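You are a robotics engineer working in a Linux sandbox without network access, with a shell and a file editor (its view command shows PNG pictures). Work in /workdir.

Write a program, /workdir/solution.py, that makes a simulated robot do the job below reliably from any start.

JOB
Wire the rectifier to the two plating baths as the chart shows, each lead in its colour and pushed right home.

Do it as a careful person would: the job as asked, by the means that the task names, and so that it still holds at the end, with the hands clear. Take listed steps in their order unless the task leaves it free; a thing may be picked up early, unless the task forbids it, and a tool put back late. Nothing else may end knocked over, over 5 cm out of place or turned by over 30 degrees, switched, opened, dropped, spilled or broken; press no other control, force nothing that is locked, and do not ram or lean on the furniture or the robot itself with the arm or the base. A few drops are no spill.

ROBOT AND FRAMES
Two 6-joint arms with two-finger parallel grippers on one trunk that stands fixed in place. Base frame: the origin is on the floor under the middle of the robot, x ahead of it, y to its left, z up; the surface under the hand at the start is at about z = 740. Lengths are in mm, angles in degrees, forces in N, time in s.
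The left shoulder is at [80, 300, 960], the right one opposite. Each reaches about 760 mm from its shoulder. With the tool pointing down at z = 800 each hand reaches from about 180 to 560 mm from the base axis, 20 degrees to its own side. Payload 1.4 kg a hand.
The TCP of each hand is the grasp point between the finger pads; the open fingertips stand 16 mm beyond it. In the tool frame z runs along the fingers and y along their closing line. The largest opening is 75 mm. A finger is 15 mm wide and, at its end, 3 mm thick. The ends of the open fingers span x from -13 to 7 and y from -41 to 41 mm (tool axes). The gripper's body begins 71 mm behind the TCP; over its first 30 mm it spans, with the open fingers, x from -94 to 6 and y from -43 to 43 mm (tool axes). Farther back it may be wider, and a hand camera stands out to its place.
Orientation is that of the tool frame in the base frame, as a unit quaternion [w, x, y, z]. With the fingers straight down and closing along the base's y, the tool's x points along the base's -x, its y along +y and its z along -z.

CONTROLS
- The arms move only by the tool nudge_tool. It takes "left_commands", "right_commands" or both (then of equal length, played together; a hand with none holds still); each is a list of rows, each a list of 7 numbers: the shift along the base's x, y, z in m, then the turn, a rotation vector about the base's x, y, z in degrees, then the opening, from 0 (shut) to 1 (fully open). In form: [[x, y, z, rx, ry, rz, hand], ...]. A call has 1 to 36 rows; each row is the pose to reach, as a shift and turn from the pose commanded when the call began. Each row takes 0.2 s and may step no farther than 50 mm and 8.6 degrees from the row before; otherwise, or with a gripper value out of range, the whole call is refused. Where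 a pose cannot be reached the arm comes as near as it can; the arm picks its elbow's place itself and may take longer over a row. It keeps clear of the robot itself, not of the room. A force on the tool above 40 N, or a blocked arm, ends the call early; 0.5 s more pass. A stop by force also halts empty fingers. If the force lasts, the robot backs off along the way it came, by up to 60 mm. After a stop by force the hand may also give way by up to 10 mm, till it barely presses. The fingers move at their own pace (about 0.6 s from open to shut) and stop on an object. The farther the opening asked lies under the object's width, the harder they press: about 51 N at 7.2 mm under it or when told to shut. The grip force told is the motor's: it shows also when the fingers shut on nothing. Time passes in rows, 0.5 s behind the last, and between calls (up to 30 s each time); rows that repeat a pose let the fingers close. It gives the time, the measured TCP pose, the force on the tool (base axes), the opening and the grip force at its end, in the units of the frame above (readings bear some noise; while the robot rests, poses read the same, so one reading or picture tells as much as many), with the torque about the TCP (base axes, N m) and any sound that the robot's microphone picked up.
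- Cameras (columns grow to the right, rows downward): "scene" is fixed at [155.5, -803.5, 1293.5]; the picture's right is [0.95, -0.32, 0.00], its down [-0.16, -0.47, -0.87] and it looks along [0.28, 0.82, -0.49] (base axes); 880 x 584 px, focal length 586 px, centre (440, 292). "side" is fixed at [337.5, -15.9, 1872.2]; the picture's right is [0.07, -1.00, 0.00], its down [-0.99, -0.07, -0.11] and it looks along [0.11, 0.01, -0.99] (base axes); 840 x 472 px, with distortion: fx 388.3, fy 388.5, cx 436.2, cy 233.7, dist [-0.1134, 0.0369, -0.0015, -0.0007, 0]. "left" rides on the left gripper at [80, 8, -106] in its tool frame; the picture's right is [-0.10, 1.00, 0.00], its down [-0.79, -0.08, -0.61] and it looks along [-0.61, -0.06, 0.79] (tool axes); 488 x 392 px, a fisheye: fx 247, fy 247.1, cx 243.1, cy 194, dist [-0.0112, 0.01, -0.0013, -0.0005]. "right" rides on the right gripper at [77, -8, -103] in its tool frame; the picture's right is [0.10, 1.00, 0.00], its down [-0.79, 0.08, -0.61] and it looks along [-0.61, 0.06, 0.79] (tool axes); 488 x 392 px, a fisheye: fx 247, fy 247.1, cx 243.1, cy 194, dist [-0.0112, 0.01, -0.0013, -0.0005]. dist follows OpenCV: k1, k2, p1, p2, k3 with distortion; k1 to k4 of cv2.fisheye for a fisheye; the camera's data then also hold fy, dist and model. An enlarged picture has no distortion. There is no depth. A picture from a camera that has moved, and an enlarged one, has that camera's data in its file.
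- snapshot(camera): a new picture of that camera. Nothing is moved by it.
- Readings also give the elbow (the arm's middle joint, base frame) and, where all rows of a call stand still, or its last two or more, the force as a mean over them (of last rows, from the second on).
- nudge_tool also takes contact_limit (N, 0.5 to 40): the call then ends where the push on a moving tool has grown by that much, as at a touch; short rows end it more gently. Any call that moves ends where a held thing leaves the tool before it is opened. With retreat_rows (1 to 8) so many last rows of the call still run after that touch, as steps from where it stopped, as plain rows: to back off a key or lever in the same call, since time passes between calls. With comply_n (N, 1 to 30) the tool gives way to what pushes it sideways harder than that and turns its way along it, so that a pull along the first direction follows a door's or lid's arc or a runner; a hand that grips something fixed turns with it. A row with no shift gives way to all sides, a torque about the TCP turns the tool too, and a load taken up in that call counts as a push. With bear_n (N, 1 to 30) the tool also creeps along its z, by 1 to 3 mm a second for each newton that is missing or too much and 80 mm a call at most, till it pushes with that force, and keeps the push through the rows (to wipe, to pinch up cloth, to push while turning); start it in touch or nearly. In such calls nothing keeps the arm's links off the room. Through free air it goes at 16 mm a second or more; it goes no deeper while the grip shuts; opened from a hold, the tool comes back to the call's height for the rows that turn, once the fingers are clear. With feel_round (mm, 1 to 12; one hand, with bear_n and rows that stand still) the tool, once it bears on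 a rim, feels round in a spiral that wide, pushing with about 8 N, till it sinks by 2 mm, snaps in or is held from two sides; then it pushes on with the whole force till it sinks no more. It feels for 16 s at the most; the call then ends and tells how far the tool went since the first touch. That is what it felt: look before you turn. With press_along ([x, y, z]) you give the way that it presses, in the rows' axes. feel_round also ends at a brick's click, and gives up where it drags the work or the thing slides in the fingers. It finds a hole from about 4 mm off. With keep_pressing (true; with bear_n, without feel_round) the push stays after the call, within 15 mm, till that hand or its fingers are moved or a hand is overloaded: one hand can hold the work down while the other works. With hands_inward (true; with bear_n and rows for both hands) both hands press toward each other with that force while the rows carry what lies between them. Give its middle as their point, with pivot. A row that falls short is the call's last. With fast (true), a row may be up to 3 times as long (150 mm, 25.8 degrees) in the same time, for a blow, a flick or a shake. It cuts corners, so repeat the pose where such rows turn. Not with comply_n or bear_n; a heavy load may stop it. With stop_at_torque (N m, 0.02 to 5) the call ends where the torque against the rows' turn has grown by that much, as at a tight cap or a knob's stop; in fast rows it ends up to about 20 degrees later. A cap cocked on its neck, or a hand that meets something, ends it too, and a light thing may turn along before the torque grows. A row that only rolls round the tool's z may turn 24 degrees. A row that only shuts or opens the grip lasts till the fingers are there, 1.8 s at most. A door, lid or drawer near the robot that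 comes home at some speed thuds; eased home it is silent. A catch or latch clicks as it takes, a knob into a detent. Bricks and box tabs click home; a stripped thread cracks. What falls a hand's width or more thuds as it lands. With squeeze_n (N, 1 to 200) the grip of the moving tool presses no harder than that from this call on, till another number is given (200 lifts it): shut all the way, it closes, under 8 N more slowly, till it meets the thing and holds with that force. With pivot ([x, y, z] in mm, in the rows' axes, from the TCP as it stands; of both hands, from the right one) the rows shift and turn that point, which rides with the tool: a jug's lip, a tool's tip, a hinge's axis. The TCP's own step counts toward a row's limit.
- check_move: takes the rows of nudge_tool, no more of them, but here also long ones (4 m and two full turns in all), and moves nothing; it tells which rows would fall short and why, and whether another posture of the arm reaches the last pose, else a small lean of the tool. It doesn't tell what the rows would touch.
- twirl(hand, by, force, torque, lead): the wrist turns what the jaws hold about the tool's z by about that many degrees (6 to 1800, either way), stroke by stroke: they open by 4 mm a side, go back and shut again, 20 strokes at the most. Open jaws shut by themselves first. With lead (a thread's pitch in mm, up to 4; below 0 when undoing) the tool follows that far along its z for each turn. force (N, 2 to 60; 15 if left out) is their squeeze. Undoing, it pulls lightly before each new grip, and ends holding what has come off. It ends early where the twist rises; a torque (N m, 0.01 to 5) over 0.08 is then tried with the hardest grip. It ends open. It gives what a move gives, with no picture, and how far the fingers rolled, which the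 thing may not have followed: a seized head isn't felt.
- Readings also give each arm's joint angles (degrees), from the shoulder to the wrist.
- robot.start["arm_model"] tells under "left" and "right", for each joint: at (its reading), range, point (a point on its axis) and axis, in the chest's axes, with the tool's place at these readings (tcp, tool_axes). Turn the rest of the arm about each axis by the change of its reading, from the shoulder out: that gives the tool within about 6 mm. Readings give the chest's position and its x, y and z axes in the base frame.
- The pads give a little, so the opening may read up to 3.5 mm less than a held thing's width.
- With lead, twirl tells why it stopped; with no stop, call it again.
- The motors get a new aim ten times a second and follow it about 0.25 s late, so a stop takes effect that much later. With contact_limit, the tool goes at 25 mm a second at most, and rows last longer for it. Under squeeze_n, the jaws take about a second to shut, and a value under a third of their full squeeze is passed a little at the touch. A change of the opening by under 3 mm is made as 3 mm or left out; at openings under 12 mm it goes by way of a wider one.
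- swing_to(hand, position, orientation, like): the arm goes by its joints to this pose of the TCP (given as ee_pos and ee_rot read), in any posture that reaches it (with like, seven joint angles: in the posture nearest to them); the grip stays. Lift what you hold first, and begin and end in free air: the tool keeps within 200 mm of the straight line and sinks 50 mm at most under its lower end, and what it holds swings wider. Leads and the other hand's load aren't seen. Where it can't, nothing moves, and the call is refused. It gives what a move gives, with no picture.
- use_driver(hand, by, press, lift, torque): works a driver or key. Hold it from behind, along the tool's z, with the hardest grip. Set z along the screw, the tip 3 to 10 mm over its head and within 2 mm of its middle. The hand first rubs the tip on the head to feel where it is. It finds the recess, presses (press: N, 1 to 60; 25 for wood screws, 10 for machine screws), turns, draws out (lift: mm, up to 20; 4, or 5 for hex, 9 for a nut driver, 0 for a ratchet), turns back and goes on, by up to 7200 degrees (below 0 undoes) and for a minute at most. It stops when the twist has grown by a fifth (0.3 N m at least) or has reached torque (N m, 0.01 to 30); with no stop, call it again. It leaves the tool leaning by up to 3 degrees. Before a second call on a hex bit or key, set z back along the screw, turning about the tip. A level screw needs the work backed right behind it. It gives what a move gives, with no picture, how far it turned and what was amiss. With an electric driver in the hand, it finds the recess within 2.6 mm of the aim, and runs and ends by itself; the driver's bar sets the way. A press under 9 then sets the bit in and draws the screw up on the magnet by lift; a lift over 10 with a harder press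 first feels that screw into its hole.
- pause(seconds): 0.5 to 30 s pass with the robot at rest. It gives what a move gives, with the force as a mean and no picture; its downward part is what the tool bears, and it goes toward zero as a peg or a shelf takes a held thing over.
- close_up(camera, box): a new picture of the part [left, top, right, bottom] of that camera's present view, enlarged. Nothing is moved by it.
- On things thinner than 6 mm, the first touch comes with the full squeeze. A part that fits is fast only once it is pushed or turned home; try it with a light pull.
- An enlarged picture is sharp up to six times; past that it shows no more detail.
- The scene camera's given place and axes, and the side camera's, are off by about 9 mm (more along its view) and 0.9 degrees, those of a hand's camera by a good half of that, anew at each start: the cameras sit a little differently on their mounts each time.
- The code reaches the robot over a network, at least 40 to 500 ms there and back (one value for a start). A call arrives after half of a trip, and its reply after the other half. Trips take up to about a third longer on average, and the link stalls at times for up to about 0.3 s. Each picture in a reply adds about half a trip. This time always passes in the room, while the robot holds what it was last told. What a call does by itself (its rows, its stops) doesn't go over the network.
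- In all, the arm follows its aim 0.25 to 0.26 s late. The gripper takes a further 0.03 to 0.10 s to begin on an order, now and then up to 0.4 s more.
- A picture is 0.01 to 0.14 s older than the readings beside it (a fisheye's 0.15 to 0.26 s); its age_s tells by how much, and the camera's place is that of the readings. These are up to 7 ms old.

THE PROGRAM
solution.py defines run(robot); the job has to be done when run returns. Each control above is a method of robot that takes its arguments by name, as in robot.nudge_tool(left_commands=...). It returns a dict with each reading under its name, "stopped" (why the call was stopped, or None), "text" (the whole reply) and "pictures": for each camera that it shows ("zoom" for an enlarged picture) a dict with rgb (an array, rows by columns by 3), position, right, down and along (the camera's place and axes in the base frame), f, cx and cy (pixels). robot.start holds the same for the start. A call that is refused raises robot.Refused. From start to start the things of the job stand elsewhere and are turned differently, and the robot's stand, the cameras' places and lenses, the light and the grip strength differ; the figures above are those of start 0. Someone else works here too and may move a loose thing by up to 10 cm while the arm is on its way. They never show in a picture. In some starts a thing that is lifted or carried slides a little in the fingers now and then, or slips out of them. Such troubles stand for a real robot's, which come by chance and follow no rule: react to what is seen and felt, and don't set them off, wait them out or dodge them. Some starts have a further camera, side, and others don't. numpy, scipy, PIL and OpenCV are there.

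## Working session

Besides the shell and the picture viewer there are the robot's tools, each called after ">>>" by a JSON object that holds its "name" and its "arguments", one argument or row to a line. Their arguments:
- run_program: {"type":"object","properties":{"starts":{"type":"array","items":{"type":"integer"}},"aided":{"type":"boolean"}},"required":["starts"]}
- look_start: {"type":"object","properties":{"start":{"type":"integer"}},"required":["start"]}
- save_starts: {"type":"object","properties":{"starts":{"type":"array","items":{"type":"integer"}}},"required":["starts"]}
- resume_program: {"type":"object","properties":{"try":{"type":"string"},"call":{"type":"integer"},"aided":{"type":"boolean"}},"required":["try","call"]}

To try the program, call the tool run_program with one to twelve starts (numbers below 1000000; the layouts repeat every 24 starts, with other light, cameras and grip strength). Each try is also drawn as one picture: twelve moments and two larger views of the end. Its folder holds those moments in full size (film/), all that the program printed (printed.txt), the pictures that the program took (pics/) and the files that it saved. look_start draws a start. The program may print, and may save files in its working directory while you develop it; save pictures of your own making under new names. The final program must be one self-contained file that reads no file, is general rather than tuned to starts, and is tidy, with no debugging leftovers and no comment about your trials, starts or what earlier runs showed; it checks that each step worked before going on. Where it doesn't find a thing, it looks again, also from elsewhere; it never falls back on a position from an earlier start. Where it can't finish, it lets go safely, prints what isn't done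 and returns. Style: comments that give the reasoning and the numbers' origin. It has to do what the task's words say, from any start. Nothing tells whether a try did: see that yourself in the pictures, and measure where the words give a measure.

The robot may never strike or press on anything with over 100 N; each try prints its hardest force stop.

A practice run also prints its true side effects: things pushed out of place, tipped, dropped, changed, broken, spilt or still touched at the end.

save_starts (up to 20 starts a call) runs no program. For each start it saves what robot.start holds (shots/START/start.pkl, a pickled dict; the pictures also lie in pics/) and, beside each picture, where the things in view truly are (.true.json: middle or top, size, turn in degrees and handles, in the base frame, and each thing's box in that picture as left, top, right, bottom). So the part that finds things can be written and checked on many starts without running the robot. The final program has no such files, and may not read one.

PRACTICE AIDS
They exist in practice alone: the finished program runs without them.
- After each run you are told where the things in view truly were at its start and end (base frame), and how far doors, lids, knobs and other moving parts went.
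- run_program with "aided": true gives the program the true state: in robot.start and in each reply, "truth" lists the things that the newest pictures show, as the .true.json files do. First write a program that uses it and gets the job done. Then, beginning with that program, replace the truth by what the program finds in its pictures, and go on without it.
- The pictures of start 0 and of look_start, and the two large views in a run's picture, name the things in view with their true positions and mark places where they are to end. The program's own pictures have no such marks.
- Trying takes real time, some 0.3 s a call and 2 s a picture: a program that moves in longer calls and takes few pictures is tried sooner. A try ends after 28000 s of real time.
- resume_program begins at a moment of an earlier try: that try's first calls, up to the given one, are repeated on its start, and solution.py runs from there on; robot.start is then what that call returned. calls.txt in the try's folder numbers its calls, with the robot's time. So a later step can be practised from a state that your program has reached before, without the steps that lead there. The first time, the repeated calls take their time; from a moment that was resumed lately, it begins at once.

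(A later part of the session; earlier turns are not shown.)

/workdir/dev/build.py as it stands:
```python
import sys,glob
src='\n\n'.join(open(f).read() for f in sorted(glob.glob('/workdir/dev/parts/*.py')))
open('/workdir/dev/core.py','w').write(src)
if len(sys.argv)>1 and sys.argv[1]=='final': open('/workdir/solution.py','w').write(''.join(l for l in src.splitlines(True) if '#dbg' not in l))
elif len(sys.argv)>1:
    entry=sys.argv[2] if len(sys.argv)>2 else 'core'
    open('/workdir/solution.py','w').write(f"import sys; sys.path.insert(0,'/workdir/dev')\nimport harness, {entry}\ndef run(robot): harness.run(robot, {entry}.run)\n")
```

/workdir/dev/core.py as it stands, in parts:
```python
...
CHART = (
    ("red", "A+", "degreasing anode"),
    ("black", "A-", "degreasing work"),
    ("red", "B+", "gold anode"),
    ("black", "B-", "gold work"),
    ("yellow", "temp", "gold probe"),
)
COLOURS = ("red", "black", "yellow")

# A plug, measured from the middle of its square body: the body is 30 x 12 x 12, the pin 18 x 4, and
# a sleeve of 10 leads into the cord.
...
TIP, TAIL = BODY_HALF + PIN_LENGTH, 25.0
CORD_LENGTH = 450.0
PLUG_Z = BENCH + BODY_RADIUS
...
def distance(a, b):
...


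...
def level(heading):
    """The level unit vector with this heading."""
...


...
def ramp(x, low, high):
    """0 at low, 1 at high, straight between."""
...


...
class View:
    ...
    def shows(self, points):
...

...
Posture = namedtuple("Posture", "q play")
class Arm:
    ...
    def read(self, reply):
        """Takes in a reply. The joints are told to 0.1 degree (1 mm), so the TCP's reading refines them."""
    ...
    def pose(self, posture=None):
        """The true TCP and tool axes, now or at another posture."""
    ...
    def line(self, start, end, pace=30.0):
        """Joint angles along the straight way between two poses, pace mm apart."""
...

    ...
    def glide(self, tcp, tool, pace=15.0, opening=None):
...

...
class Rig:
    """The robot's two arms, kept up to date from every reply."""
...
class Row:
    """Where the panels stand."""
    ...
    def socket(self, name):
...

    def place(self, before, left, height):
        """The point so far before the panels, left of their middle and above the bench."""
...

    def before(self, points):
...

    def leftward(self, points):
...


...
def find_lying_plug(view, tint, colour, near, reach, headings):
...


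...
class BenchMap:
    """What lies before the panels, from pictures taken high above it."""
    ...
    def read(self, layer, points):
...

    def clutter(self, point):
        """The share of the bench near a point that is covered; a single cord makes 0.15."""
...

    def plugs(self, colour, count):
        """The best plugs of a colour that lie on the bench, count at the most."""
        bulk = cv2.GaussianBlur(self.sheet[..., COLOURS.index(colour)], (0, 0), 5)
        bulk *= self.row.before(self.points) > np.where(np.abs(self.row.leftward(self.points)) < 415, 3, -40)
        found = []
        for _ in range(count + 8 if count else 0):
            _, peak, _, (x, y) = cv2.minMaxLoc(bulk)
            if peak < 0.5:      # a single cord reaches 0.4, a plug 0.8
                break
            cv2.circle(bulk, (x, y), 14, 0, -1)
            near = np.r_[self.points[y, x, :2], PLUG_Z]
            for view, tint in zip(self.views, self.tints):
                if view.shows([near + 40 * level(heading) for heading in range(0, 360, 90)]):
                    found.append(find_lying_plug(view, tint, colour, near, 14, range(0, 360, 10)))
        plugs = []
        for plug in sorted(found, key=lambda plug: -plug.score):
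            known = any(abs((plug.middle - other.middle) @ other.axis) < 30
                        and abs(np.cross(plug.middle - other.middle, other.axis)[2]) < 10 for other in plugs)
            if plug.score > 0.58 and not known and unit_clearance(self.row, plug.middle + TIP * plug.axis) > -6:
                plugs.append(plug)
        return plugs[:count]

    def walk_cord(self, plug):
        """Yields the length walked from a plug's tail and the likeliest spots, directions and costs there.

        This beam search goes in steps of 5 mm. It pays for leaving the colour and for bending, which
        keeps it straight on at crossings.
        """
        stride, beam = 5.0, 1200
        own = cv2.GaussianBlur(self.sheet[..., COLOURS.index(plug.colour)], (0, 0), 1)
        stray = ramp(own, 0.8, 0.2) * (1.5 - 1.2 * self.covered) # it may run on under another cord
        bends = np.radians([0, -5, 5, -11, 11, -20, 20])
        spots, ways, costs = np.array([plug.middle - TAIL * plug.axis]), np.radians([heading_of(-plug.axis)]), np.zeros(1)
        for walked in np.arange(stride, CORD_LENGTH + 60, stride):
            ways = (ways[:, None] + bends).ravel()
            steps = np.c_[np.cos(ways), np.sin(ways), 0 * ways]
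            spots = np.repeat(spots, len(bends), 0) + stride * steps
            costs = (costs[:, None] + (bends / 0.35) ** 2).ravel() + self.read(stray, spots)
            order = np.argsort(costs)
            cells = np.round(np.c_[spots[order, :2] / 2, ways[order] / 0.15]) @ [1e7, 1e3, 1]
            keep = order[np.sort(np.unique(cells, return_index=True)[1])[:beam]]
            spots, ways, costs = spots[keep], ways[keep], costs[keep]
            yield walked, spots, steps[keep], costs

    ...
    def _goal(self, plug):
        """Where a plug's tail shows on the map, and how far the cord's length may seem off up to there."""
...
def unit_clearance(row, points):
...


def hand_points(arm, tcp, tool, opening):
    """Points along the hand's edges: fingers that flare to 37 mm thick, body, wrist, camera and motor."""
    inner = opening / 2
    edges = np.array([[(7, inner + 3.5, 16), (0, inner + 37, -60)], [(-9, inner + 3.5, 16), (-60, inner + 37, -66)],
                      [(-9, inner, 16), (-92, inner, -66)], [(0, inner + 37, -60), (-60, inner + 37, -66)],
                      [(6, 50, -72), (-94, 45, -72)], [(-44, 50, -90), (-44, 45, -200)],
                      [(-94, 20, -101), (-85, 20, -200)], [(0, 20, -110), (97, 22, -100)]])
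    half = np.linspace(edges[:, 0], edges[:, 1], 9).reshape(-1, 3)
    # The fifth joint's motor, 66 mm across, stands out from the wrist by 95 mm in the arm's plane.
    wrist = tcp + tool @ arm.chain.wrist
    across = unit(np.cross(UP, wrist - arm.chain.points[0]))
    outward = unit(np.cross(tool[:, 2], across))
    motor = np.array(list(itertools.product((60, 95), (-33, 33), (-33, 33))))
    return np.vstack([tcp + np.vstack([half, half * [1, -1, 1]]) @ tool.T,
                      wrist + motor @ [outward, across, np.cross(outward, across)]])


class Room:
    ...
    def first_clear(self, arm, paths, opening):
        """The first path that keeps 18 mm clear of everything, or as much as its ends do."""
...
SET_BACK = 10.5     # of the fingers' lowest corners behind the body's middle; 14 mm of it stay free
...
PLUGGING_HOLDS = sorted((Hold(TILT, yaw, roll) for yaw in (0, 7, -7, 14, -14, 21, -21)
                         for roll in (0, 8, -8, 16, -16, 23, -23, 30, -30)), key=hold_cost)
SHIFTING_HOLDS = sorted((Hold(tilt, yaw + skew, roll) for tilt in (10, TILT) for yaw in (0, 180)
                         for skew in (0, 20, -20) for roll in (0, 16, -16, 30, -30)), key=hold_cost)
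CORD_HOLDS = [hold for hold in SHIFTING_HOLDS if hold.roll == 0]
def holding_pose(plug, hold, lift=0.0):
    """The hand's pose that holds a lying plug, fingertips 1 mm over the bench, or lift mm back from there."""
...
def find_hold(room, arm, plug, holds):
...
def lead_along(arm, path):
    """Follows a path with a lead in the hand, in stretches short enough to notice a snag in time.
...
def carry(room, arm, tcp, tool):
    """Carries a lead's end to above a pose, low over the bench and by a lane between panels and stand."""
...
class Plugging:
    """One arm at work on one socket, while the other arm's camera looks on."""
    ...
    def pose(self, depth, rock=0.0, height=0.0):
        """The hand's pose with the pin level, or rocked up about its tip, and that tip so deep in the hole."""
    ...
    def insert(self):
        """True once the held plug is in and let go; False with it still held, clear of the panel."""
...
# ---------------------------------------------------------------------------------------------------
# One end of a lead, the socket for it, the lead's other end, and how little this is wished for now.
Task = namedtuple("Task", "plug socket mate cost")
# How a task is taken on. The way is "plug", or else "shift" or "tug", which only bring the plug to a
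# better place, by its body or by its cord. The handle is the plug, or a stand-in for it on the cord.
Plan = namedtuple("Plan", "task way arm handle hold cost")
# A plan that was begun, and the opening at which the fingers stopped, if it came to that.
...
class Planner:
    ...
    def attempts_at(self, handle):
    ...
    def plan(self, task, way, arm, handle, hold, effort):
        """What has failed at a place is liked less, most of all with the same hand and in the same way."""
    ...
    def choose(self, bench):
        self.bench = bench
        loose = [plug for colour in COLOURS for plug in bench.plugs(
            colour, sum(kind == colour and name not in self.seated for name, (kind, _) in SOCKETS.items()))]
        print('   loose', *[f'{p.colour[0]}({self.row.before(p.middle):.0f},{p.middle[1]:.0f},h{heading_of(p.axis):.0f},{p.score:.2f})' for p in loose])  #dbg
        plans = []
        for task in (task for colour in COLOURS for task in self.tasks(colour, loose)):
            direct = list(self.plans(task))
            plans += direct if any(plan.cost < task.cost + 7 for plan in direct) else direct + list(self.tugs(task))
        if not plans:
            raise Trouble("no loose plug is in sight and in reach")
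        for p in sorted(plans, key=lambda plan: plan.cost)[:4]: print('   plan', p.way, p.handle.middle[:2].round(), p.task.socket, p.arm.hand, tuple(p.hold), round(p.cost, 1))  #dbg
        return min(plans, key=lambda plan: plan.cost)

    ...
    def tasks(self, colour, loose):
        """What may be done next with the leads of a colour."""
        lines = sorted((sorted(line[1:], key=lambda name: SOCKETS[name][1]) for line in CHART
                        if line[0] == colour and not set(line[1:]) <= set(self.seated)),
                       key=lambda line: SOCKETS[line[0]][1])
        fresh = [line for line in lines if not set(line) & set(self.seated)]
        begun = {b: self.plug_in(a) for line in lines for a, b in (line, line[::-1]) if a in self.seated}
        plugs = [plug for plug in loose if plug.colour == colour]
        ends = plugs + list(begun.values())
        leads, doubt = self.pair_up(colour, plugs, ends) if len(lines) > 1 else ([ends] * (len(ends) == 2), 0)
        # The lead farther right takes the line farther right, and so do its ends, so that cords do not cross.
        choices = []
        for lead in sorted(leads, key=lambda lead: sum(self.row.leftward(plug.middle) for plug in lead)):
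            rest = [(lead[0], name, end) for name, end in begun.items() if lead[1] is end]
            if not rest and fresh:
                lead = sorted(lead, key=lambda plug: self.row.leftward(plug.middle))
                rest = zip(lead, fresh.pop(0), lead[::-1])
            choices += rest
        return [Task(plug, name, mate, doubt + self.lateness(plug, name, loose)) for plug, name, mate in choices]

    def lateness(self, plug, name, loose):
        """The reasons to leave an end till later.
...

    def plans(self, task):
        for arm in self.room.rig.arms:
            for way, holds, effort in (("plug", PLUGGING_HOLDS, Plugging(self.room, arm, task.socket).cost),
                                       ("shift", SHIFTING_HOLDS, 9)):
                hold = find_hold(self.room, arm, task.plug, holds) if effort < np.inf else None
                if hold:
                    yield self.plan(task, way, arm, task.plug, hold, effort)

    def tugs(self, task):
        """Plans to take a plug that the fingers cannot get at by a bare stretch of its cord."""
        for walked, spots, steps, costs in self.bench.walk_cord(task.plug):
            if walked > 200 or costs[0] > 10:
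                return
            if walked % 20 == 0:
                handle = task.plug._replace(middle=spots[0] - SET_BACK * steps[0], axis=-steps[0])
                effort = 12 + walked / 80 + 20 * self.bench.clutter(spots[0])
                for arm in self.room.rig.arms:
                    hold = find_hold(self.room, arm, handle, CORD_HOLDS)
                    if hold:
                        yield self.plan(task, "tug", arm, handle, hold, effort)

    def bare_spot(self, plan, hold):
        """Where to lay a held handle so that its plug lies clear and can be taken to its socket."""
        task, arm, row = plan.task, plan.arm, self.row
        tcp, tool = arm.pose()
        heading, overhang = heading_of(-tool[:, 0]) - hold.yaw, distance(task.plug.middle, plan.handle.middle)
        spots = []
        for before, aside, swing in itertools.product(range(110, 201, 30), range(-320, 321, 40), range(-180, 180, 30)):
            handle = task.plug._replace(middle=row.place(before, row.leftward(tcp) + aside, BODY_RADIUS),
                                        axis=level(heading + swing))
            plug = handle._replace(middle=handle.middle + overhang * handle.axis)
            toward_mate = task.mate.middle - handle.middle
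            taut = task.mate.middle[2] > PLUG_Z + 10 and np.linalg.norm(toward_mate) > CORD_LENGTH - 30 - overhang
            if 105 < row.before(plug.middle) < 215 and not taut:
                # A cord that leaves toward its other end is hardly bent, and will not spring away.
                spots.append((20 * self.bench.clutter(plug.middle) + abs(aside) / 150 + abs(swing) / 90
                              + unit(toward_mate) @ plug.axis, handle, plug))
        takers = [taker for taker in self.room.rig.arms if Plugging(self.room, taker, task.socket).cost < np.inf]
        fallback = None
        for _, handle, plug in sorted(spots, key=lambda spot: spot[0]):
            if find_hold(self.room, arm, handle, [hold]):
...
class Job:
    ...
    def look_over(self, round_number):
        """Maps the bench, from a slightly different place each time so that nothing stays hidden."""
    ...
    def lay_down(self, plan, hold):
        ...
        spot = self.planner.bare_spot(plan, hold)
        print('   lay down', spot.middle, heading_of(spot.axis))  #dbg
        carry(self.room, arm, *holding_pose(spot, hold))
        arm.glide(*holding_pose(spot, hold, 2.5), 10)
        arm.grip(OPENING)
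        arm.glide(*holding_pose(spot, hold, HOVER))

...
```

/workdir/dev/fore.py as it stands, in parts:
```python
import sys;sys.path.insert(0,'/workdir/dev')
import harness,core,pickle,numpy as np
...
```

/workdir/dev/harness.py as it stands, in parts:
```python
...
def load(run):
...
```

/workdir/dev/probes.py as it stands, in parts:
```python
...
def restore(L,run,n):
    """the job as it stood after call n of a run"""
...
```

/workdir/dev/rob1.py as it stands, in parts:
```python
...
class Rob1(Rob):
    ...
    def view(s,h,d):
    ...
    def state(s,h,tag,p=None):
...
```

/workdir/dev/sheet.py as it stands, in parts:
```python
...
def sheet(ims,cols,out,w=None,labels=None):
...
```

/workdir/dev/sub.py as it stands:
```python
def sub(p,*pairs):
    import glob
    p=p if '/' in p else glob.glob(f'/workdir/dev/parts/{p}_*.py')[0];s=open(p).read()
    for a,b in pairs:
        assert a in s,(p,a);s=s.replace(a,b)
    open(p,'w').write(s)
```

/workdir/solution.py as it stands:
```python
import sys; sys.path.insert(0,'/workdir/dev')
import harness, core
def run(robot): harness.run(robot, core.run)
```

View /workdir/v/a.png

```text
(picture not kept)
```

```bash
cd /workdir && cat > dev/miss.py <<'E'
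import sys;sys.path.insert(0,'/workdir/dev')
from core import *;import pickle
np.set_printoptions(precision=0,suppress=True)
ims=[]
for f,colour in (('028_start18/d/0339','black'),('028_start7/d/0364','black'),('027_start22/d/0202','red'),('027_start0/d/0581','red')):
    row,V=pickle.load(open(f'/workdir/runs/{f}_map.pkl','rb'));B=BenchMap(Row(*row),V);print(f)
    bulk=cv2.GaussianBlur(B.sheet[...,COLOURS.index(colour)],(0,0),5)
    bulk*=B.row.before(B.points)>np.where(np.abs(B.row.leftward(B.points))<415,3,-40)
    ims.append(np.uint8(255*B.sheet[:,::-1,:3]))
    for _ in range(11):
        _,peak,_,(x,y)=cv2.minMaxLoc(bulk)
        if peak<.5: break
        cv2.circle(bulk,(x,y),14,0,-1);near=np.r_[B.points[y,x,:2],PLUG_Z]
        print('  ',y-60,x-700,round(peak,2),[round(find_lying_plug(v,t,colour,near,14,range(0,360,10)).score,2) for v,t in zip(V,B.tints) if v.shows([near+40*level(h) for h in range(0,360,90)])])
cv2.imwrite('/workdir/v/a.png',cv2.resize(np.vstack([np.hstack(ims[:2]),np.hstack(ims[2:])]),None,fx=.6,fy=.6,interpolation=cv2.INTER_AREA))
E
python3 dev/miss.py
```

```text
028_start18/d/0339
   187 391 0.86 [0.87]
   256 -429 0.78 []
   183 377 0.73 [0.87]
   191 405 0.7 [0.87]
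   299 -160 0.69 []
   257 -415 0.68 []
   4 -91 0.65 [0.53, 0.32]
   183 -163 0.64 [0.3]
   3 95 0.63 [0.11, 0.53]
   173 -153 0.6 [0.41, 0.42]
   179 95 0.58 [0.22, 0.2]
028_start7/d/0364
   231 399 0.9 [0.91]
   222 388 0.8 [0.91]
   189 -124 0.8 [0.57, 0.42]
   3 -93 0.7 [0.55, 0.34]
   202 -130 0.69 [0.57, 0.42]
   241 409 0.68 [0.91]
   170 -109 0.66 [0.54, 0.41]
   3 33 0.65 [0.54, 0.2]
   281 -388 0.63 []
   4 94 0.63 [0.09, 0.52]
   109 251 0.63 [0.19]
027_start22/d/0202
   60 -350 0.84 [0.81]
   68 -338 0.72 [0.81]
   3 -35 0.67 [0.56, 0.0]
   3 165 0.65 [0.0, 0.5]
   3 95 0.63 [0.56, 0.0]
   3 37 0.62 [0.0, 0.49]
   171 -89 0.62 [0.2, 0.22]
   89 258 0.58 [0.19, 0.19]
   162 -78 0.58 [0.19, 0.22]
   164 137 0.57 [0.23, 0.21]
   179 -101 0.57 [0.21, 0.23]
027_start0/d/0581
   32 -41 0.86 [0.54, 0.44]
   169 -230 0.84 [0.85]
   31 44 0.79 [0.24, 0.53]
   182 -236 0.79 [0.85]
   27 65 0.76 [0.27, 0.51]
   131 -296 0.75 [0.51, 0.52]
   31 -27 0.7 [0.53, 0.44]
   24 79 0.69 [0.31, 0.24]
   117 -297 0.68 [0.51, 0.52]
   3 -38 0.67 [0.59, 0.28]
   57 -4 0.66 [0.31, 0.49]
```

View /workdir/v/a.png

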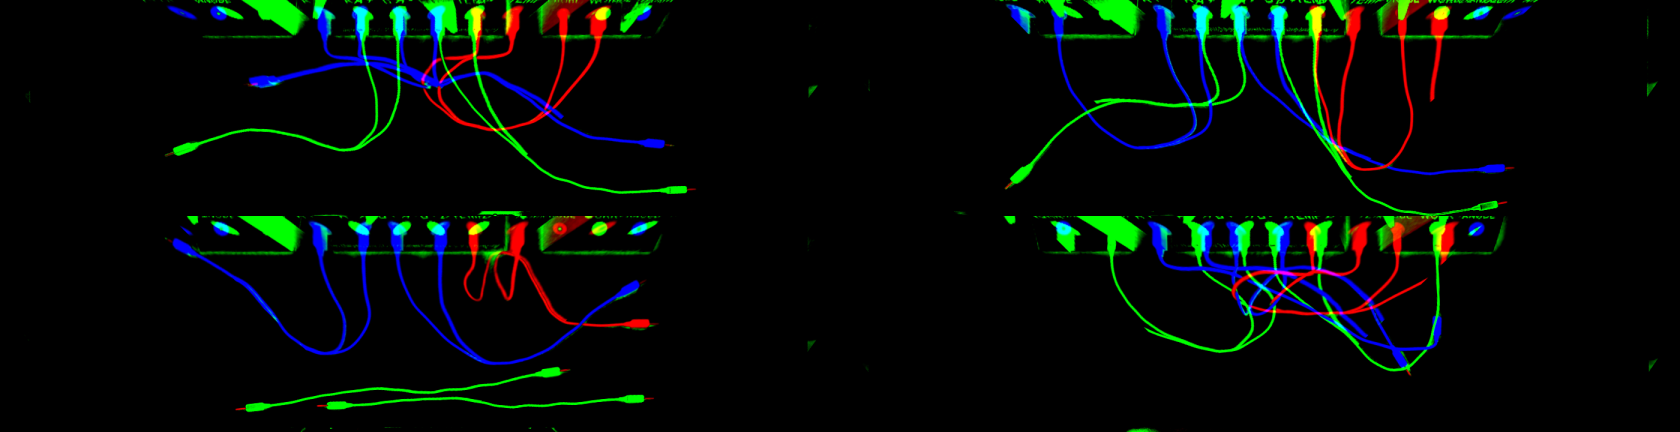

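```bash
cd /workdir/dev && python3 - <<'E'
from sub import sub
sub('a',('''COLOURS = ("red", "black", "yellow")
''','''COLOURS = ("red", "black", "yellow")
PARTNER = {a: b for _, *ends in CHART for a, b in (ends, ends[::-1])}
'''))
sub('d',('''        bulk *= self.row.before(self.points) > np.where(np.abs(self.row.leftward(self.points)) < 415, 3, -40)
        found = []
        for _ in range(count + 8 if count else 0):
''','''        # Farther back, the map shows the units' faces and not the bench.
        bulk *= self.row.before(self.points) > np.where(np.abs(self.row.leftward(self.points)) < 415, -12, -40)
        bulk *= unit_clearance(self.row, self.points) > 3
        found = []
        for _ in range(3 * count + 10 if count else 0):
'''),('''                if view.shows([near + 40 * level(heading) for heading in range(0, 360, 90)]):
                    found.append(find_lying_plug(view, tint, colour, near, 14, range(0, 360, 10)))
''','''                if view.shows(near):
                    plug = find_lying_plug(view, tint, colour, near, 14, range(0, 360, 10))
                    span = plug.middle + np.outer([-TIP, 0, TIP], plug.axis)
                    if view.shows(span) and all(unit_clearance(self.row, span[1:]) > [0, -6]):
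                        found.append(plug)
'''),('''            if plug.score > 0.58 and not known and unit_clearance(self.row, plug.middle + TIP * plug.axis) > -6:
''','''            if plug.score > 0.58 and not known:     # a bare plug scores 0.75 or more, bunched cords up to 0.6
'''),('''        stray = ramp(own, 0.8, 0.2) * (1.5 - 1.2 * self.covered) # it may run on under another cord
''','''        stray = ramp(own, 0.8, 0.2) * (1.5 - 1.2 * self.covered)     # it may run on under another cord
'''),('''np.array([plug.middle - TAIL * plug.axis]), np.radians''','''self._goal(plug)[0][None], np.radians'''))
sub('e',('''    # The fifth joint's motor, 66 mm across, stands out from the wrist by 95 mm in the arm's plane.
''','''    # The fifth joint's motor, 66 mm across, stands out from the wrist by 95 mm in the arm's plane. It
    # gets 6 mm more all round, since a unit's corner may poke in between the points.
'''),('''itertools.product((60, 95), (-33, 33), (-33, 33))''','''itertools.product((50, 67, 84, 101), *[np.linspace(-39, 39, 6)] * 2)'''))
sub('h',('''# How a task is taken on. The way is "plug", or else "shift" or "tug", which only bring the plug to a
# better place, by its body or by its cord. The handle is the plug, or a stand-in for it on the cord.
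''','''# How a task is taken on. The way is "plug", or else "shift" or "tug", which only bring the plug to a
# better place, by its body or by its cord. The handle is the plug, or a stand-in for it on the cord.
'''),('''        plans = []
        for task in (task for colour in COLOURS for task in self.tasks(colour, loose)):
            direct = list(self.plans(task))
            plans += direct if any(plan.cost < task.cost + 7 for plan in direct) else direct + list(self.tugs(task))
''','''        loose = [plug for plug in loose if plug.score > 0.68 or not self.attempts_at(plug)]
        plans = [plan for colour in COLOURS for task in self.tasks(colour, loose) for plan in self.plans(task)]
'''),('''        return [Task(plug, name, mate, doubt + self.lateness(plug, name, loose)) for plug, name, mate in choices]
''','''        tasks = [Task(plug, name, mate, doubt + self.lateness(plug, name, loose)) for plug, name, mate in choices]
        for end in ends:
            if not any(end is paired for lead in leads for paired in lead):
                tasks.append(Task(None, next((name for name in begun if begun[name] is end), lines[0][0]), end, 0))
        return tasks
'''),('''# One end of a lead, the socket for it, the lead's other end, and how little this is wished for now.
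''','''# One end of a lead (None if it is not in sight), the socket for it, the lead's other end, and how
# little this is wished for now.
'''),('''    def plans(self, task):
        for arm in self.room.rig.arms:
            for way, holds, effort in (("plug", PLUGGING_HOLDS, Plugging(self.room, arm, task.socket).cost),
                                       ("shift", SHIFTING_HOLDS, 9)):
                hold = find_hold(self.room, arm, task.plug, holds) if effort < np.inf else None
                if hold:
                    yield self.plan(task, way, arm, task.plug, hold, effort)

    def tugs(self, task):
        """Plans to take a plug that the fingers cannot get at by a bare stretch of its cord."""
        for walked, spots, steps, costs in self.bench.walk_cord(task.plug):
            if walked > 200 or costs[0] > 10:
                return
            if walked % 20 == 0:
                handle = task.plug._replace(middle=spots[0] - SET_BACK * steps[0], axis=-steps[0])
                effort = 12 + walked / 80 + 20 * self.bench.clutter(spots[0])
                for arm in self.room.rig.arms:
                    hold = find_hold(self.room, arm, handle, CORD_HOLDS)
                    if hold:
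                        yield self.plan(task, "tug", arm, handle, hold, effort)
''','''    def plans(self, task):
        if task.plug is None:
            return self.hauls(task)
        plans = []
        if self.shoves_mate_off(task):
            task = Task(task.mate, PARTNER[task.socket], task.plug, task.cost - 4)
        else:
            plans += self.grasps(task, "plug", task.plug, PLUGGING_HOLDS)
        plans += self.grasps(task, "shift", task.plug, SHIFTING_HOLDS, 9)
        return plans if any(plan.cost < task.cost + 7 for plan in plans) else plans + self.tugs(task)

    def shoves_mate_off(self, task):
        """Whether carrying this end to its socket could push the other end over the bench's front edge.

        A cord bows out by the first 70 mm that its ends are brought together, and then shoves its far
        plug on by up to 110 mm, veering away from the hand by a fifth of that.
        """
        mate, gate = task.mate, self.row.socket(task.socket) - 100 * self.row.inward
        shove = np.clip(distance(mate.middle, task.plug.middle) - distance(mate.middle, gate) - 70, 0, 110)
        outward = 0.2 - mate.axis @ self.row.inward
        return self.row.before(mate.middle) + shove * outward > BenchMap.DEPTH and len(self.attempts_at(mate)) < 3

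    def grasps(self, task, way, handle, holds, effort=0.0):
        for arm in self.room.rig.arms:
            reach = Plugging(self.room, arm, task.socket).cost if way == "plug" else 0
            hold = find_hold(self.room, arm, handle, holds) if reach < np.inf else None
            if hold:
                yield self.plan(task, way, arm, handle, hold, effort + reach)

    def stretches(self, end, longest):
        """Every 20 mm along the cord from an end, while it is on the bench: the length, spot and direction."""
        for walked, spots, steps, costs in self.bench.walk_cord(end):
            if walked > longest or costs[0] > 5 + walked / 30 or self.row.before(spots[0]) > BenchMap.DEPTH:
                return
            if walked % 20 == 0:
                yield walked, np.r_[spots[0, :2], PLUG_Z], steps[0]

    def tugs(self, task):
        """Plans to take a plug that the fingers cannot get at by a bare stretch of its cord."""
        plans = []
        for walked, spot, onward in self.stretches(task.plug, 200):
            handle = task.plug._replace(middle=spot - SET_BACK * onward, axis=-onward)
            plans += self.grasps(task, "tug", handle, CORD_HOLDS, 12 + walked / 80 + 20 * self.bench.clutter(spot))
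        return plans

    def hauls(self, task):
        """Plans to bring an unseen plug to light by its cord, which is followed from the other end.

        One that hangs over the edge is fetched at once, before other cords are laid across its own. One
        that is only hidden may yet turn up, and is left to the last.
        """
        stretches, plans = list(self.stretches(task.mate, CORD_LENGTH - 40)), []
        for walked, spot, onward in stretches[6:]:      # from a socket, a cord needs 120 mm to reach the bench
            hanging = self.row.before(stretches[-1][1]) > BenchMap.DEPTH - 22
            handle, plug = (task.mate._replace(middle=spot + length * onward, axis=onward)
                            for length in (SET_BACK, CORD_LENGTH + TAIL - walked))
            plans += self.grasps(task._replace(plug=plug, cost=-15 if hanging else 40), "tug", handle, CORD_HOLDS,
                                 (CORD_LENGTH - walked) / 20 + 20 * self.bench.clutter(spot))
        return plans
'''),('''        carry(self.room, arm, *holding_pose(spot, hold))
        arm.glide(*holding_pose(spot, hold, 2.5), 10)
''','''        tcp, tool = holding_pose(spot, hold)
        if self.row.before(plan.task.plug.middle) > BenchMap.DEPTH:
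            # A plug that still hung over the edge would drag its cord back, so it is hoisted right up.
            top = self.row.place(70, self.row.leftward(0.7 * arm.pose()[0] + 0.3 * tcp), 200)
            lead_along(arm, self.room.first_clear(arm, [arm.line(arm.pose(), (top, tool), 20)], arm.width))
        carry(self.room, arm, tcp, tool)
        arm.glide(*holding_pose(spot, hold, 2.5), 10)
'''))
E
cat > x5.py <<'E'
from core import *
import probes
def run(L):
    rundir,n,rounds=eval(open('/tmp/exp.txt').read())
    job=probes.restore(L,rundir,n);job.ROUNDS=rounds;job.run();job.look_over(0)
E
cat > plan1.py <<'E'
"""offline planning on a logged map: plan1.py RUN N"""
import sys;sys.path.insert(0,'/workdir/dev')
import harness,pickle
from core import *
def load(run,n):
    run='/workdir/runs/'+run
    class R: start=next(harness.load(run))[2]
    rig=Rig(R)
    with open(run+'/state.pkl','rb') as f:
        while True:
            m,arms,row,seated=pickle.load(f)
            if m==n: break
    for a,(e,c,o,p) in zip(rig.arms,arms): a.errors,a.command,a.opening,a.posture=e,c,o,Posture(*p)
    job=Job(rig,Row(*row));job.seated.update(seated);return job
if __name__=='__main__':
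  for n in map(int,sys.argv[2:]):
    job=load(sys.argv[1],n);row,V=pickle.load(open(f'/workdir/runs/{sys.argv[1]}/d/{n:04d}_map.pkl','rb'))
    import time;t=time.time()
    try: job.planner.choose(BenchMap(job.row,V))
    except Trouble as e: print(e)
    print(round(time.time()-t,1),'s')
E
python3 build.py dev x5; python3 plan1.py 028_start14 65 104 336 514; python3 plan1.py 028_start18 319 339;  python3 plan1.py 027_start22 202; python3 plan1.py 028_start7 364; python3 plan1.py 027_start0 581
```

```text
   loose r(205,-397,h-96,0.88) r(168,99,h87,0.87) r(92,348,h98,0.84) r(22,-142,h-79,0.83) b(201,296,h92,0.92) b(255,-286,h-123,0.92) b(236,-200,h-102,0.91) b(106,187,h78,0.90) y(32,196,h100,0.80) y(64,-279,h-76,0.78)
   pairs red {(0, 1): (3, 3), (0, 2): (40, 40), (0, 3): (40, 40), (1, 2): (40, 40), (1, 3): (40, 40), (2, 3): (2, 2)} [6, 80, 80]
   pairs black {(0, 1): (40, 40), (0, 2): (2, 2), (0, 3): (40, 40), (1, 2): (40, 40), (1, 3): (2, 2), (2, 3): (35, 35)} [4, 75, 80]
   plan shift [ 238. -286.] gold work left (42.0, 0, 0) 4.7
   plan shift [ 238. -286.] gold work right (10, 180, -16) 5.2
   plan plug [322.  99.] B+ right (42.0, 0, 0) 8.1
   plan plug [ 257. -200.] A- left (42.0, 0, 0) 10.7
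13.4 s
   loose r(206,-395,h-94,0.88) r(168,99,h87,0.87) r(92,348,h98,0.84) r(23,-139,h-80,0.83) b(237,-199,h-102,0.93) b(202,296,h90,0.92) y(32,196,h100,0.81) y(63,-281,h-76,0.80)
   pairs red {(0, 1): (2, 2), (0, 2): (40, 40), (0, 3): (40, 40), (1, 2): (40, 40), (1, 3): (40, 40), (2, 3): (2, 2)} [4, 80, 80]
   pairs black {(0, 1): (1, 1), (0, 2): (28, 28), (1, 2): (40, 40)} [1, 28, 40]
   plan tug [ 214. -123.] gold work left (42.0, 0, 0) -9.4
   plan tug [ 233. -118.] gold work left (42.0, 0, 0) -8.6
   plan tug [ 271. -106.] gold work left (10, 0, 0) -6.5
   plan tug [290. -99.] gold work left (10, 0, 0) -6.4
13.1 s
   loose r(208,-400,h-95,0.88) r(66,215,h100,0.85) b(218,218,h83,0.94) b(145,-23,h10,0.59)
   pairs red {(0, 1): (40, 40), (0, 2): (3, 3), (0, 3): (39, 39), (1, 2): (40, 40), (1, 3): (40, 40)} [43, 79]
   pairs black {(0, 1): (40, 40), (0, 2): (6, 6), (0, 3): (7, 7), (1, 2): (40, 40), (1, 3): (40, 40)} [46, 47]
   plan shift [423. 215.] degreasing anode left (10, 0, 0) 21.1
   plan shift [423. 215.] degreasing anode right (42.0, 0, -16) 21.6
   plan plug [ 287. -400.] gold anode right (42.0, 0, 0) 23.5
   plan shift [ 287. -400.] gold anode right (10, 0, 0) 26.8
9.5 s
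   loose
   plan tug [274.  13.] gold work left (10, 0, 0) -8.4
   plan tug [293.  19.] gold work left (10, 0, 0) -7.9
   plan tug [293.  19.] gold work right (10, 180, 0) -7.9
   plan tug [312.  24.] gold work left (10, 0, 0) -7.5
4.4 s
   loose r(180,-438,h-96,0.89) r(78,203,h100,0.86) b(256,-475,h-89,0.91) b(190,341,h110,0.89)
   pairs red {(0, 1): (40, 40), (0, 2): (5, 5), (0, 3): (21, 21), (1, 2): (40, 40), (1, 3): (40, 40)} [45, 61]
   pairs black {(0, 1): (40, 40), (0, 2): (4, 4), (0, 3): (40, 40), (1, 2): (40, 40), (1, 3): (5, 5)} [9, 80]
   plan plug [475. 203.] degreasing anode left (42.0, -21, -8) 20.7
   plan shift [475. 203.] degreasing anode left (10, 0, 0) 21.6
   plan plug [ 372. -438.] gold anode right (42.0, 0, 0) 22.5
   plan plug [364. 341.] degreasing work left (42.0, -7, 8) 23.3
8.6 s
   loose r(180,-439,h-96,0.88) r(78,203,h100,0.85) b(257,-476,h-87,0.90) b(189,341,h110,0.87)
   pairs red {(0, 1): (40, 40), (0, 2): (5, 5), (0, 3): (22, 22), (1, 2): (40, 40), (1, 3): (40, 40)} [45, 62]
   pairs black {(0, 1): (40, 40), (0, 2): (4, 4), (0, 3): (40, 40), (1, 2): (40, 40), (1, 3): (5, 5)} [9, 80]
   plan plug [475. 203.] degreasing anode left (42.0, -21, -8) 20.7
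   plan shift [475. 203.] degreasing anode left (10, 0, 0) 21.6
   plan plug [ 372. -439.] gold anode right (42.0, 0, 0) 22.5
   plan plug [364. 341.] degreasing work left (42.0, -7, 8) 23.3
8.5 s
   loose r(64,-298,h-61,0.81) r(-5,443,h63,0.79) b(256,190,h92,0.93) b(245,-305,h-89,0.92) b(201,-168,h-82,0.91) b(259,325,h96,0.91) y(122,-314,h-89,0.79)
   pairs red {(0, 1): (40, 40), (0, 2): (5, 5), (0, 3): (40, 40), (1, 2): (40, 40), (1, 3): (5, 5)} [10, 80]
   pairs black {(0, 1): (2, 2), (0, 2): (40, 40), (0, 3): (40, 40), (1, 2): (40, 40), (1, 3): (40, 40), (2, 3): (2, 2)} [4, 80, 80]
   plan plug [ 293. -168.] A- left (42.0, 0, 0) 9.3
   plan plug [ 293. -168.] A- right (42.0, 7, -23) 10.8
   plan plug [239. 190.] B- right (42.0, 0, 0) 11.6
   plan shift [ 293. -168.] A- left (10, 0, 0) 12.5
11.4 s
   loose r(222,-437,h-87,0.91) b(233,350,h133,0.91) b(283,-426,h-79,0.83)
   pairs black {(0, 1): (40, 40), (0, 2): (40, 40), (0, 3): (6, 6), (1, 2): (5, 5), (1, 3): (40, 40)} [11, 80]
   plan plug [ 325. -437.] gold anode right (42.0, 0, 0) 24.1
   plan plug [ 263. -426.] gold work right (42.0, 0, 0) 26.6
   plan plug [309. 350.] degreasing work left (42.0, -14, 23) 26.6
   plan shift [ 325. -437.] gold anode right (10, 0, 0) 27.4
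8.1 s
   loose r(178,-236,h-147,0.85)
   pairs red {(0, 1): (40, 40), (0, 2): (9, 9)} [9, 40]
   plan plug [ 367. -236.] degreasing anode left (42.0, 7, 23) 23.6
   plan shift [ 367. -236.] degreasing anode right (10, 180, 0) 25.6
   plan shift [ 367. -236.] degreasing anode left (10, 0, 30) 27.4
   plan tug [ 468. -299.] gold anode right (42.0, 0, 0) 42.9
5.8 s
```

```bash
cd /workdir/dev && python3 - <<'E'
from sub import sub
sub('d',('plug.score > 0.58 and','plug.score > 0.62 and'))
E
python3 build.py dev x5; echo "('028_start14',97,1)" > /tmp/exp.txt; sed -n 95,100p ../runs/028_start14/calls.txt
```

```text
95 148.2 s nudge_tool
96 149.4 s pause
97 149.5 s close_up
98 152.7 s nudge_tool
99 155.4 s nudge_tool
100 156.5 s pause
```

>>> {"name": "resume_program", "arguments": {
  "try": "028_start14",
  "call": 97,
  "aided": true
}}

```text
start 14: the program ran to its end; ended at 216 s after 35 calls; force stops 0; side effects: none; picture: runs/029_start14/film.png
truly, at the start (base frame, mm): red lead middle [425.0, 96.0, 742.0]; red plug middle [397.0, 346.0, 746.0], turned 93.0 degrees; red plug middle [468.0, -150.0, 746.0], turned 50.0 degrees; black lead middle [283.0, 44.0, 742.0]; black plug middle [289.0, 295.0, 746.0], turned 93.0 degrees; black plug middle [254.0, -207.0, 746.0], turned 78.0 degrees; yellow lead middle [438.0, -48.0, 743.0]; yellow plug middle [456.0, 194.0, 746.0], turned 125.0 degrees; yellow plug middle [426.0, -287.0, 746.0], turned -179.0 degrees; black lead middle [329.0, -60.0, 743.0]; black plug middle [385.0, 186.0, 746.0], turned 57.0 degrees; black plug middle [233.0, -291.0, 746.0], turned -111.0 degrees; red lead middle [303.0, -151.0, 742.0]; red plug middle [322.0, 100.0, 746.0], turned 88.0 degrees; red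 plug middle [285.0, -402.0, 746.0], turned 83.0 degrees
truly, at the end (base frame, mm): red lead middle [425.0, 96.0, 742.0]; red plug middle [397.0, 346.0, 746.0], turned 93.0 degrees; red plug middle [468.0, -150.0, 746.0], turned 50.0 degrees; black lead middle [286.0, 44.0, 742.0]; black plug middle [289.0, 295.0, 746.0], turned 84.0 degrees; black plug middle [258.0, -206.0, 746.0], turned 44.0 degrees; yellow lead middle [438.0, -48.0, 743.0]; yellow plug middle [456.0, 194.0, 746.0], turned 128.0 degrees; yellow plug middle [426.0, -287.0, 746.0], turned -179.0 degrees; black lead middle [304.0, -131.0, 753.0]; black plug middle [479.0, -56.0, 785.0], turned 14.0 degrees; black plug middle [338.0, -170.0, 748.0], turned -35.0 degrees; red lead middle [300.0, -156.0, 742.0]; red plug middle [322.0, 95.0, 746.0], turned 87.0 degrees; red plug middle [285.0, -407.0, 746.0], turned 80.0 degrees
```

```bash
cd /workdir && cat runs/029_start14/out.txt | cut -c1-150; cd runs/029_start14; python3 /workdir/dev/sheet.py /workdir/v/a.png 3 600 $(ls film/*.png | sed -n '6,11p') d/*map.jpg
```

```text
  10    loose r(206,-395,h-94,0.89) r(169,99,h87,0.87) r(92,348,h98,0.84) r(23,-142,h-79,0.83) b(202,296,h90,0.92) b(237,-199,h-102,0.91) y(33,195,h10
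  10    pairs red {(0, 1): (2, 2), (0, 2): (40, 40), (0, 3): (40, 40), (1, 2): (40, 40), (1, 3): (40, 40), (2, 3): (2, 2)} [4, 80, 80]
  10    pairs black {(0, 1): (2, 2), (0, 2): (40, 40), (1, 2): (29, 29)} [2, 29, 40]
  10    plan tug [ 215. -124.] gold work left (42.0, 0, 0) -9.4
  10    plan tug [ 234. -117.] gold work left (42.0, 0, 0) -8.8
  10    plan tug [ 252. -110.] gold work left (42.0, 0, 0) -7.4
  10    plan tug [ 271. -103.] gold work left (10, 0, 0) -7.0
  16    down [-0.21  0.57  1.38] (42.0, 0, 0) 0.0
  17    shut [ 0.23 -0.36  1.2 ] 1.6
  18    lay down [ 321.97 -106.9   746.  ] -69.41970717517293
  35 wall 101 cpu 18
```

View /workdir/v/a.png

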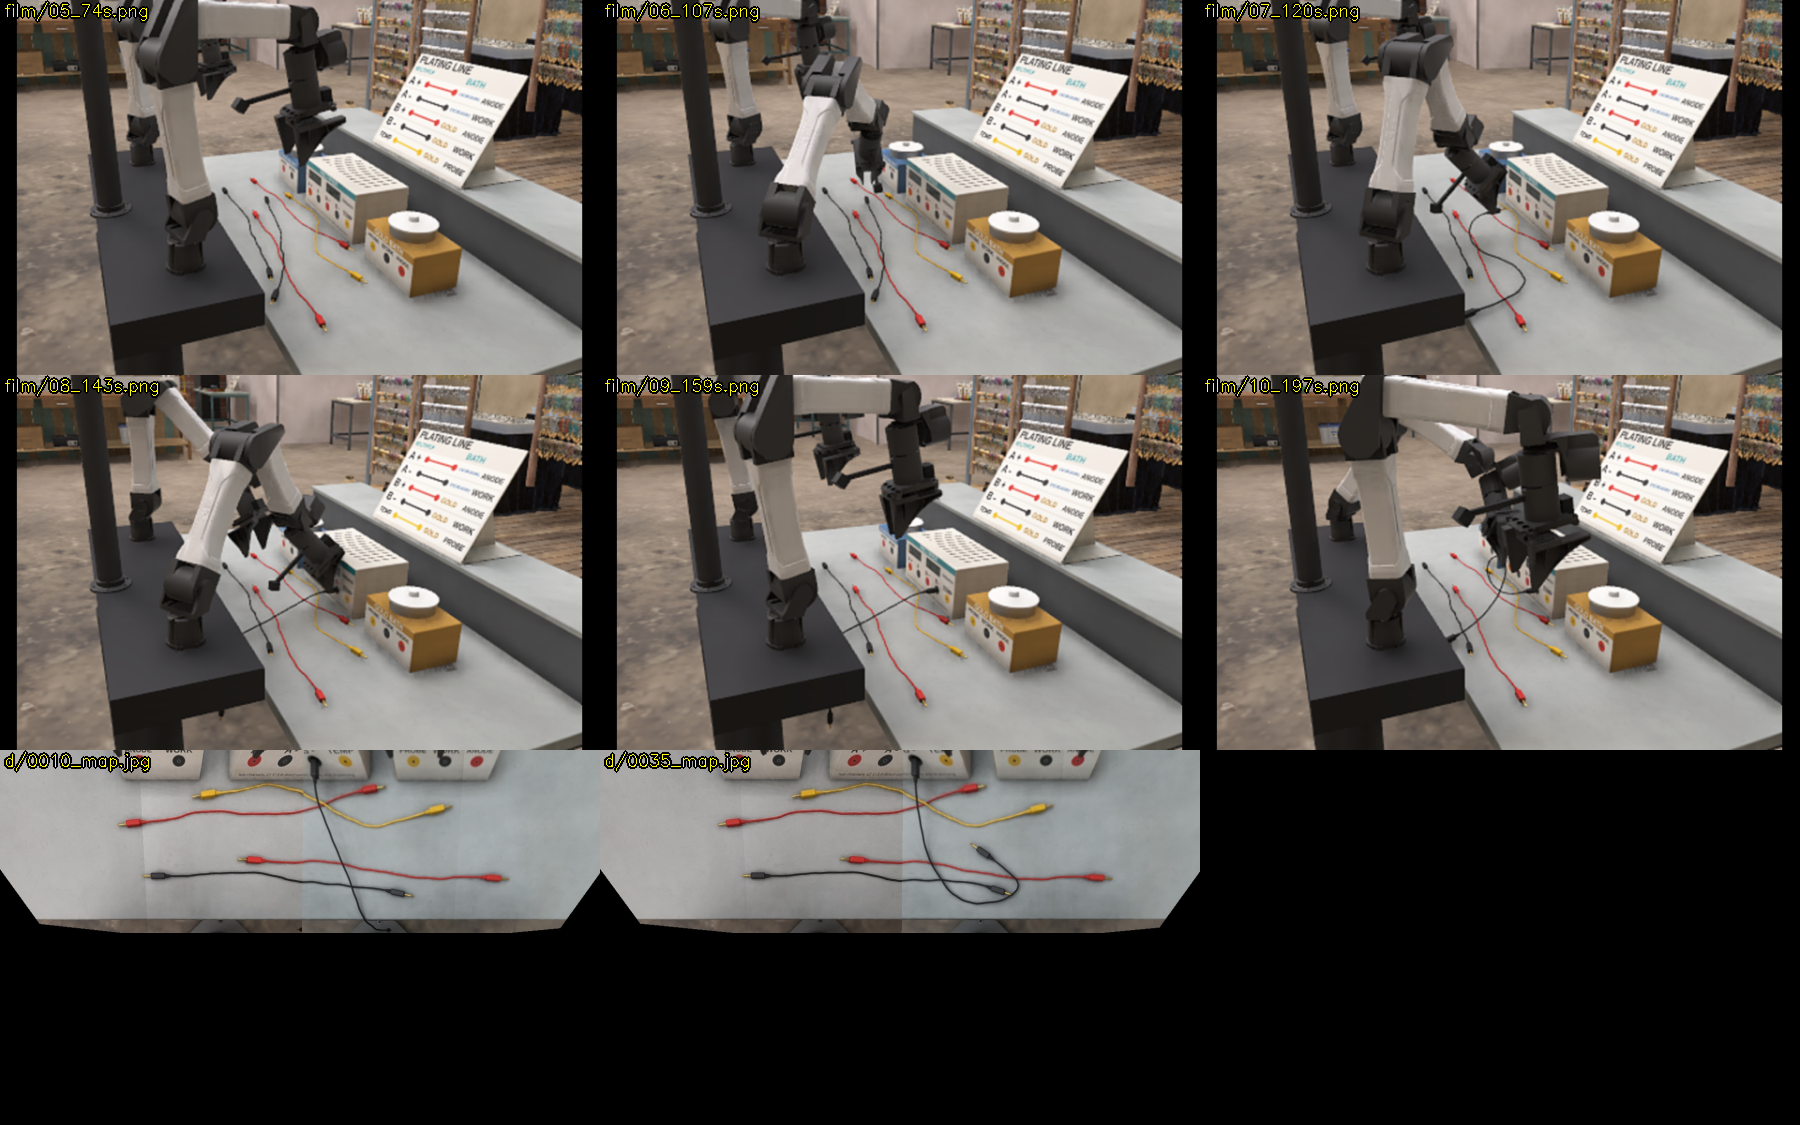

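```bash
cd /workdir/dev && echo "('028_start14',507,4)" > /tmp/exp.txt
```

```text
(no output)
```

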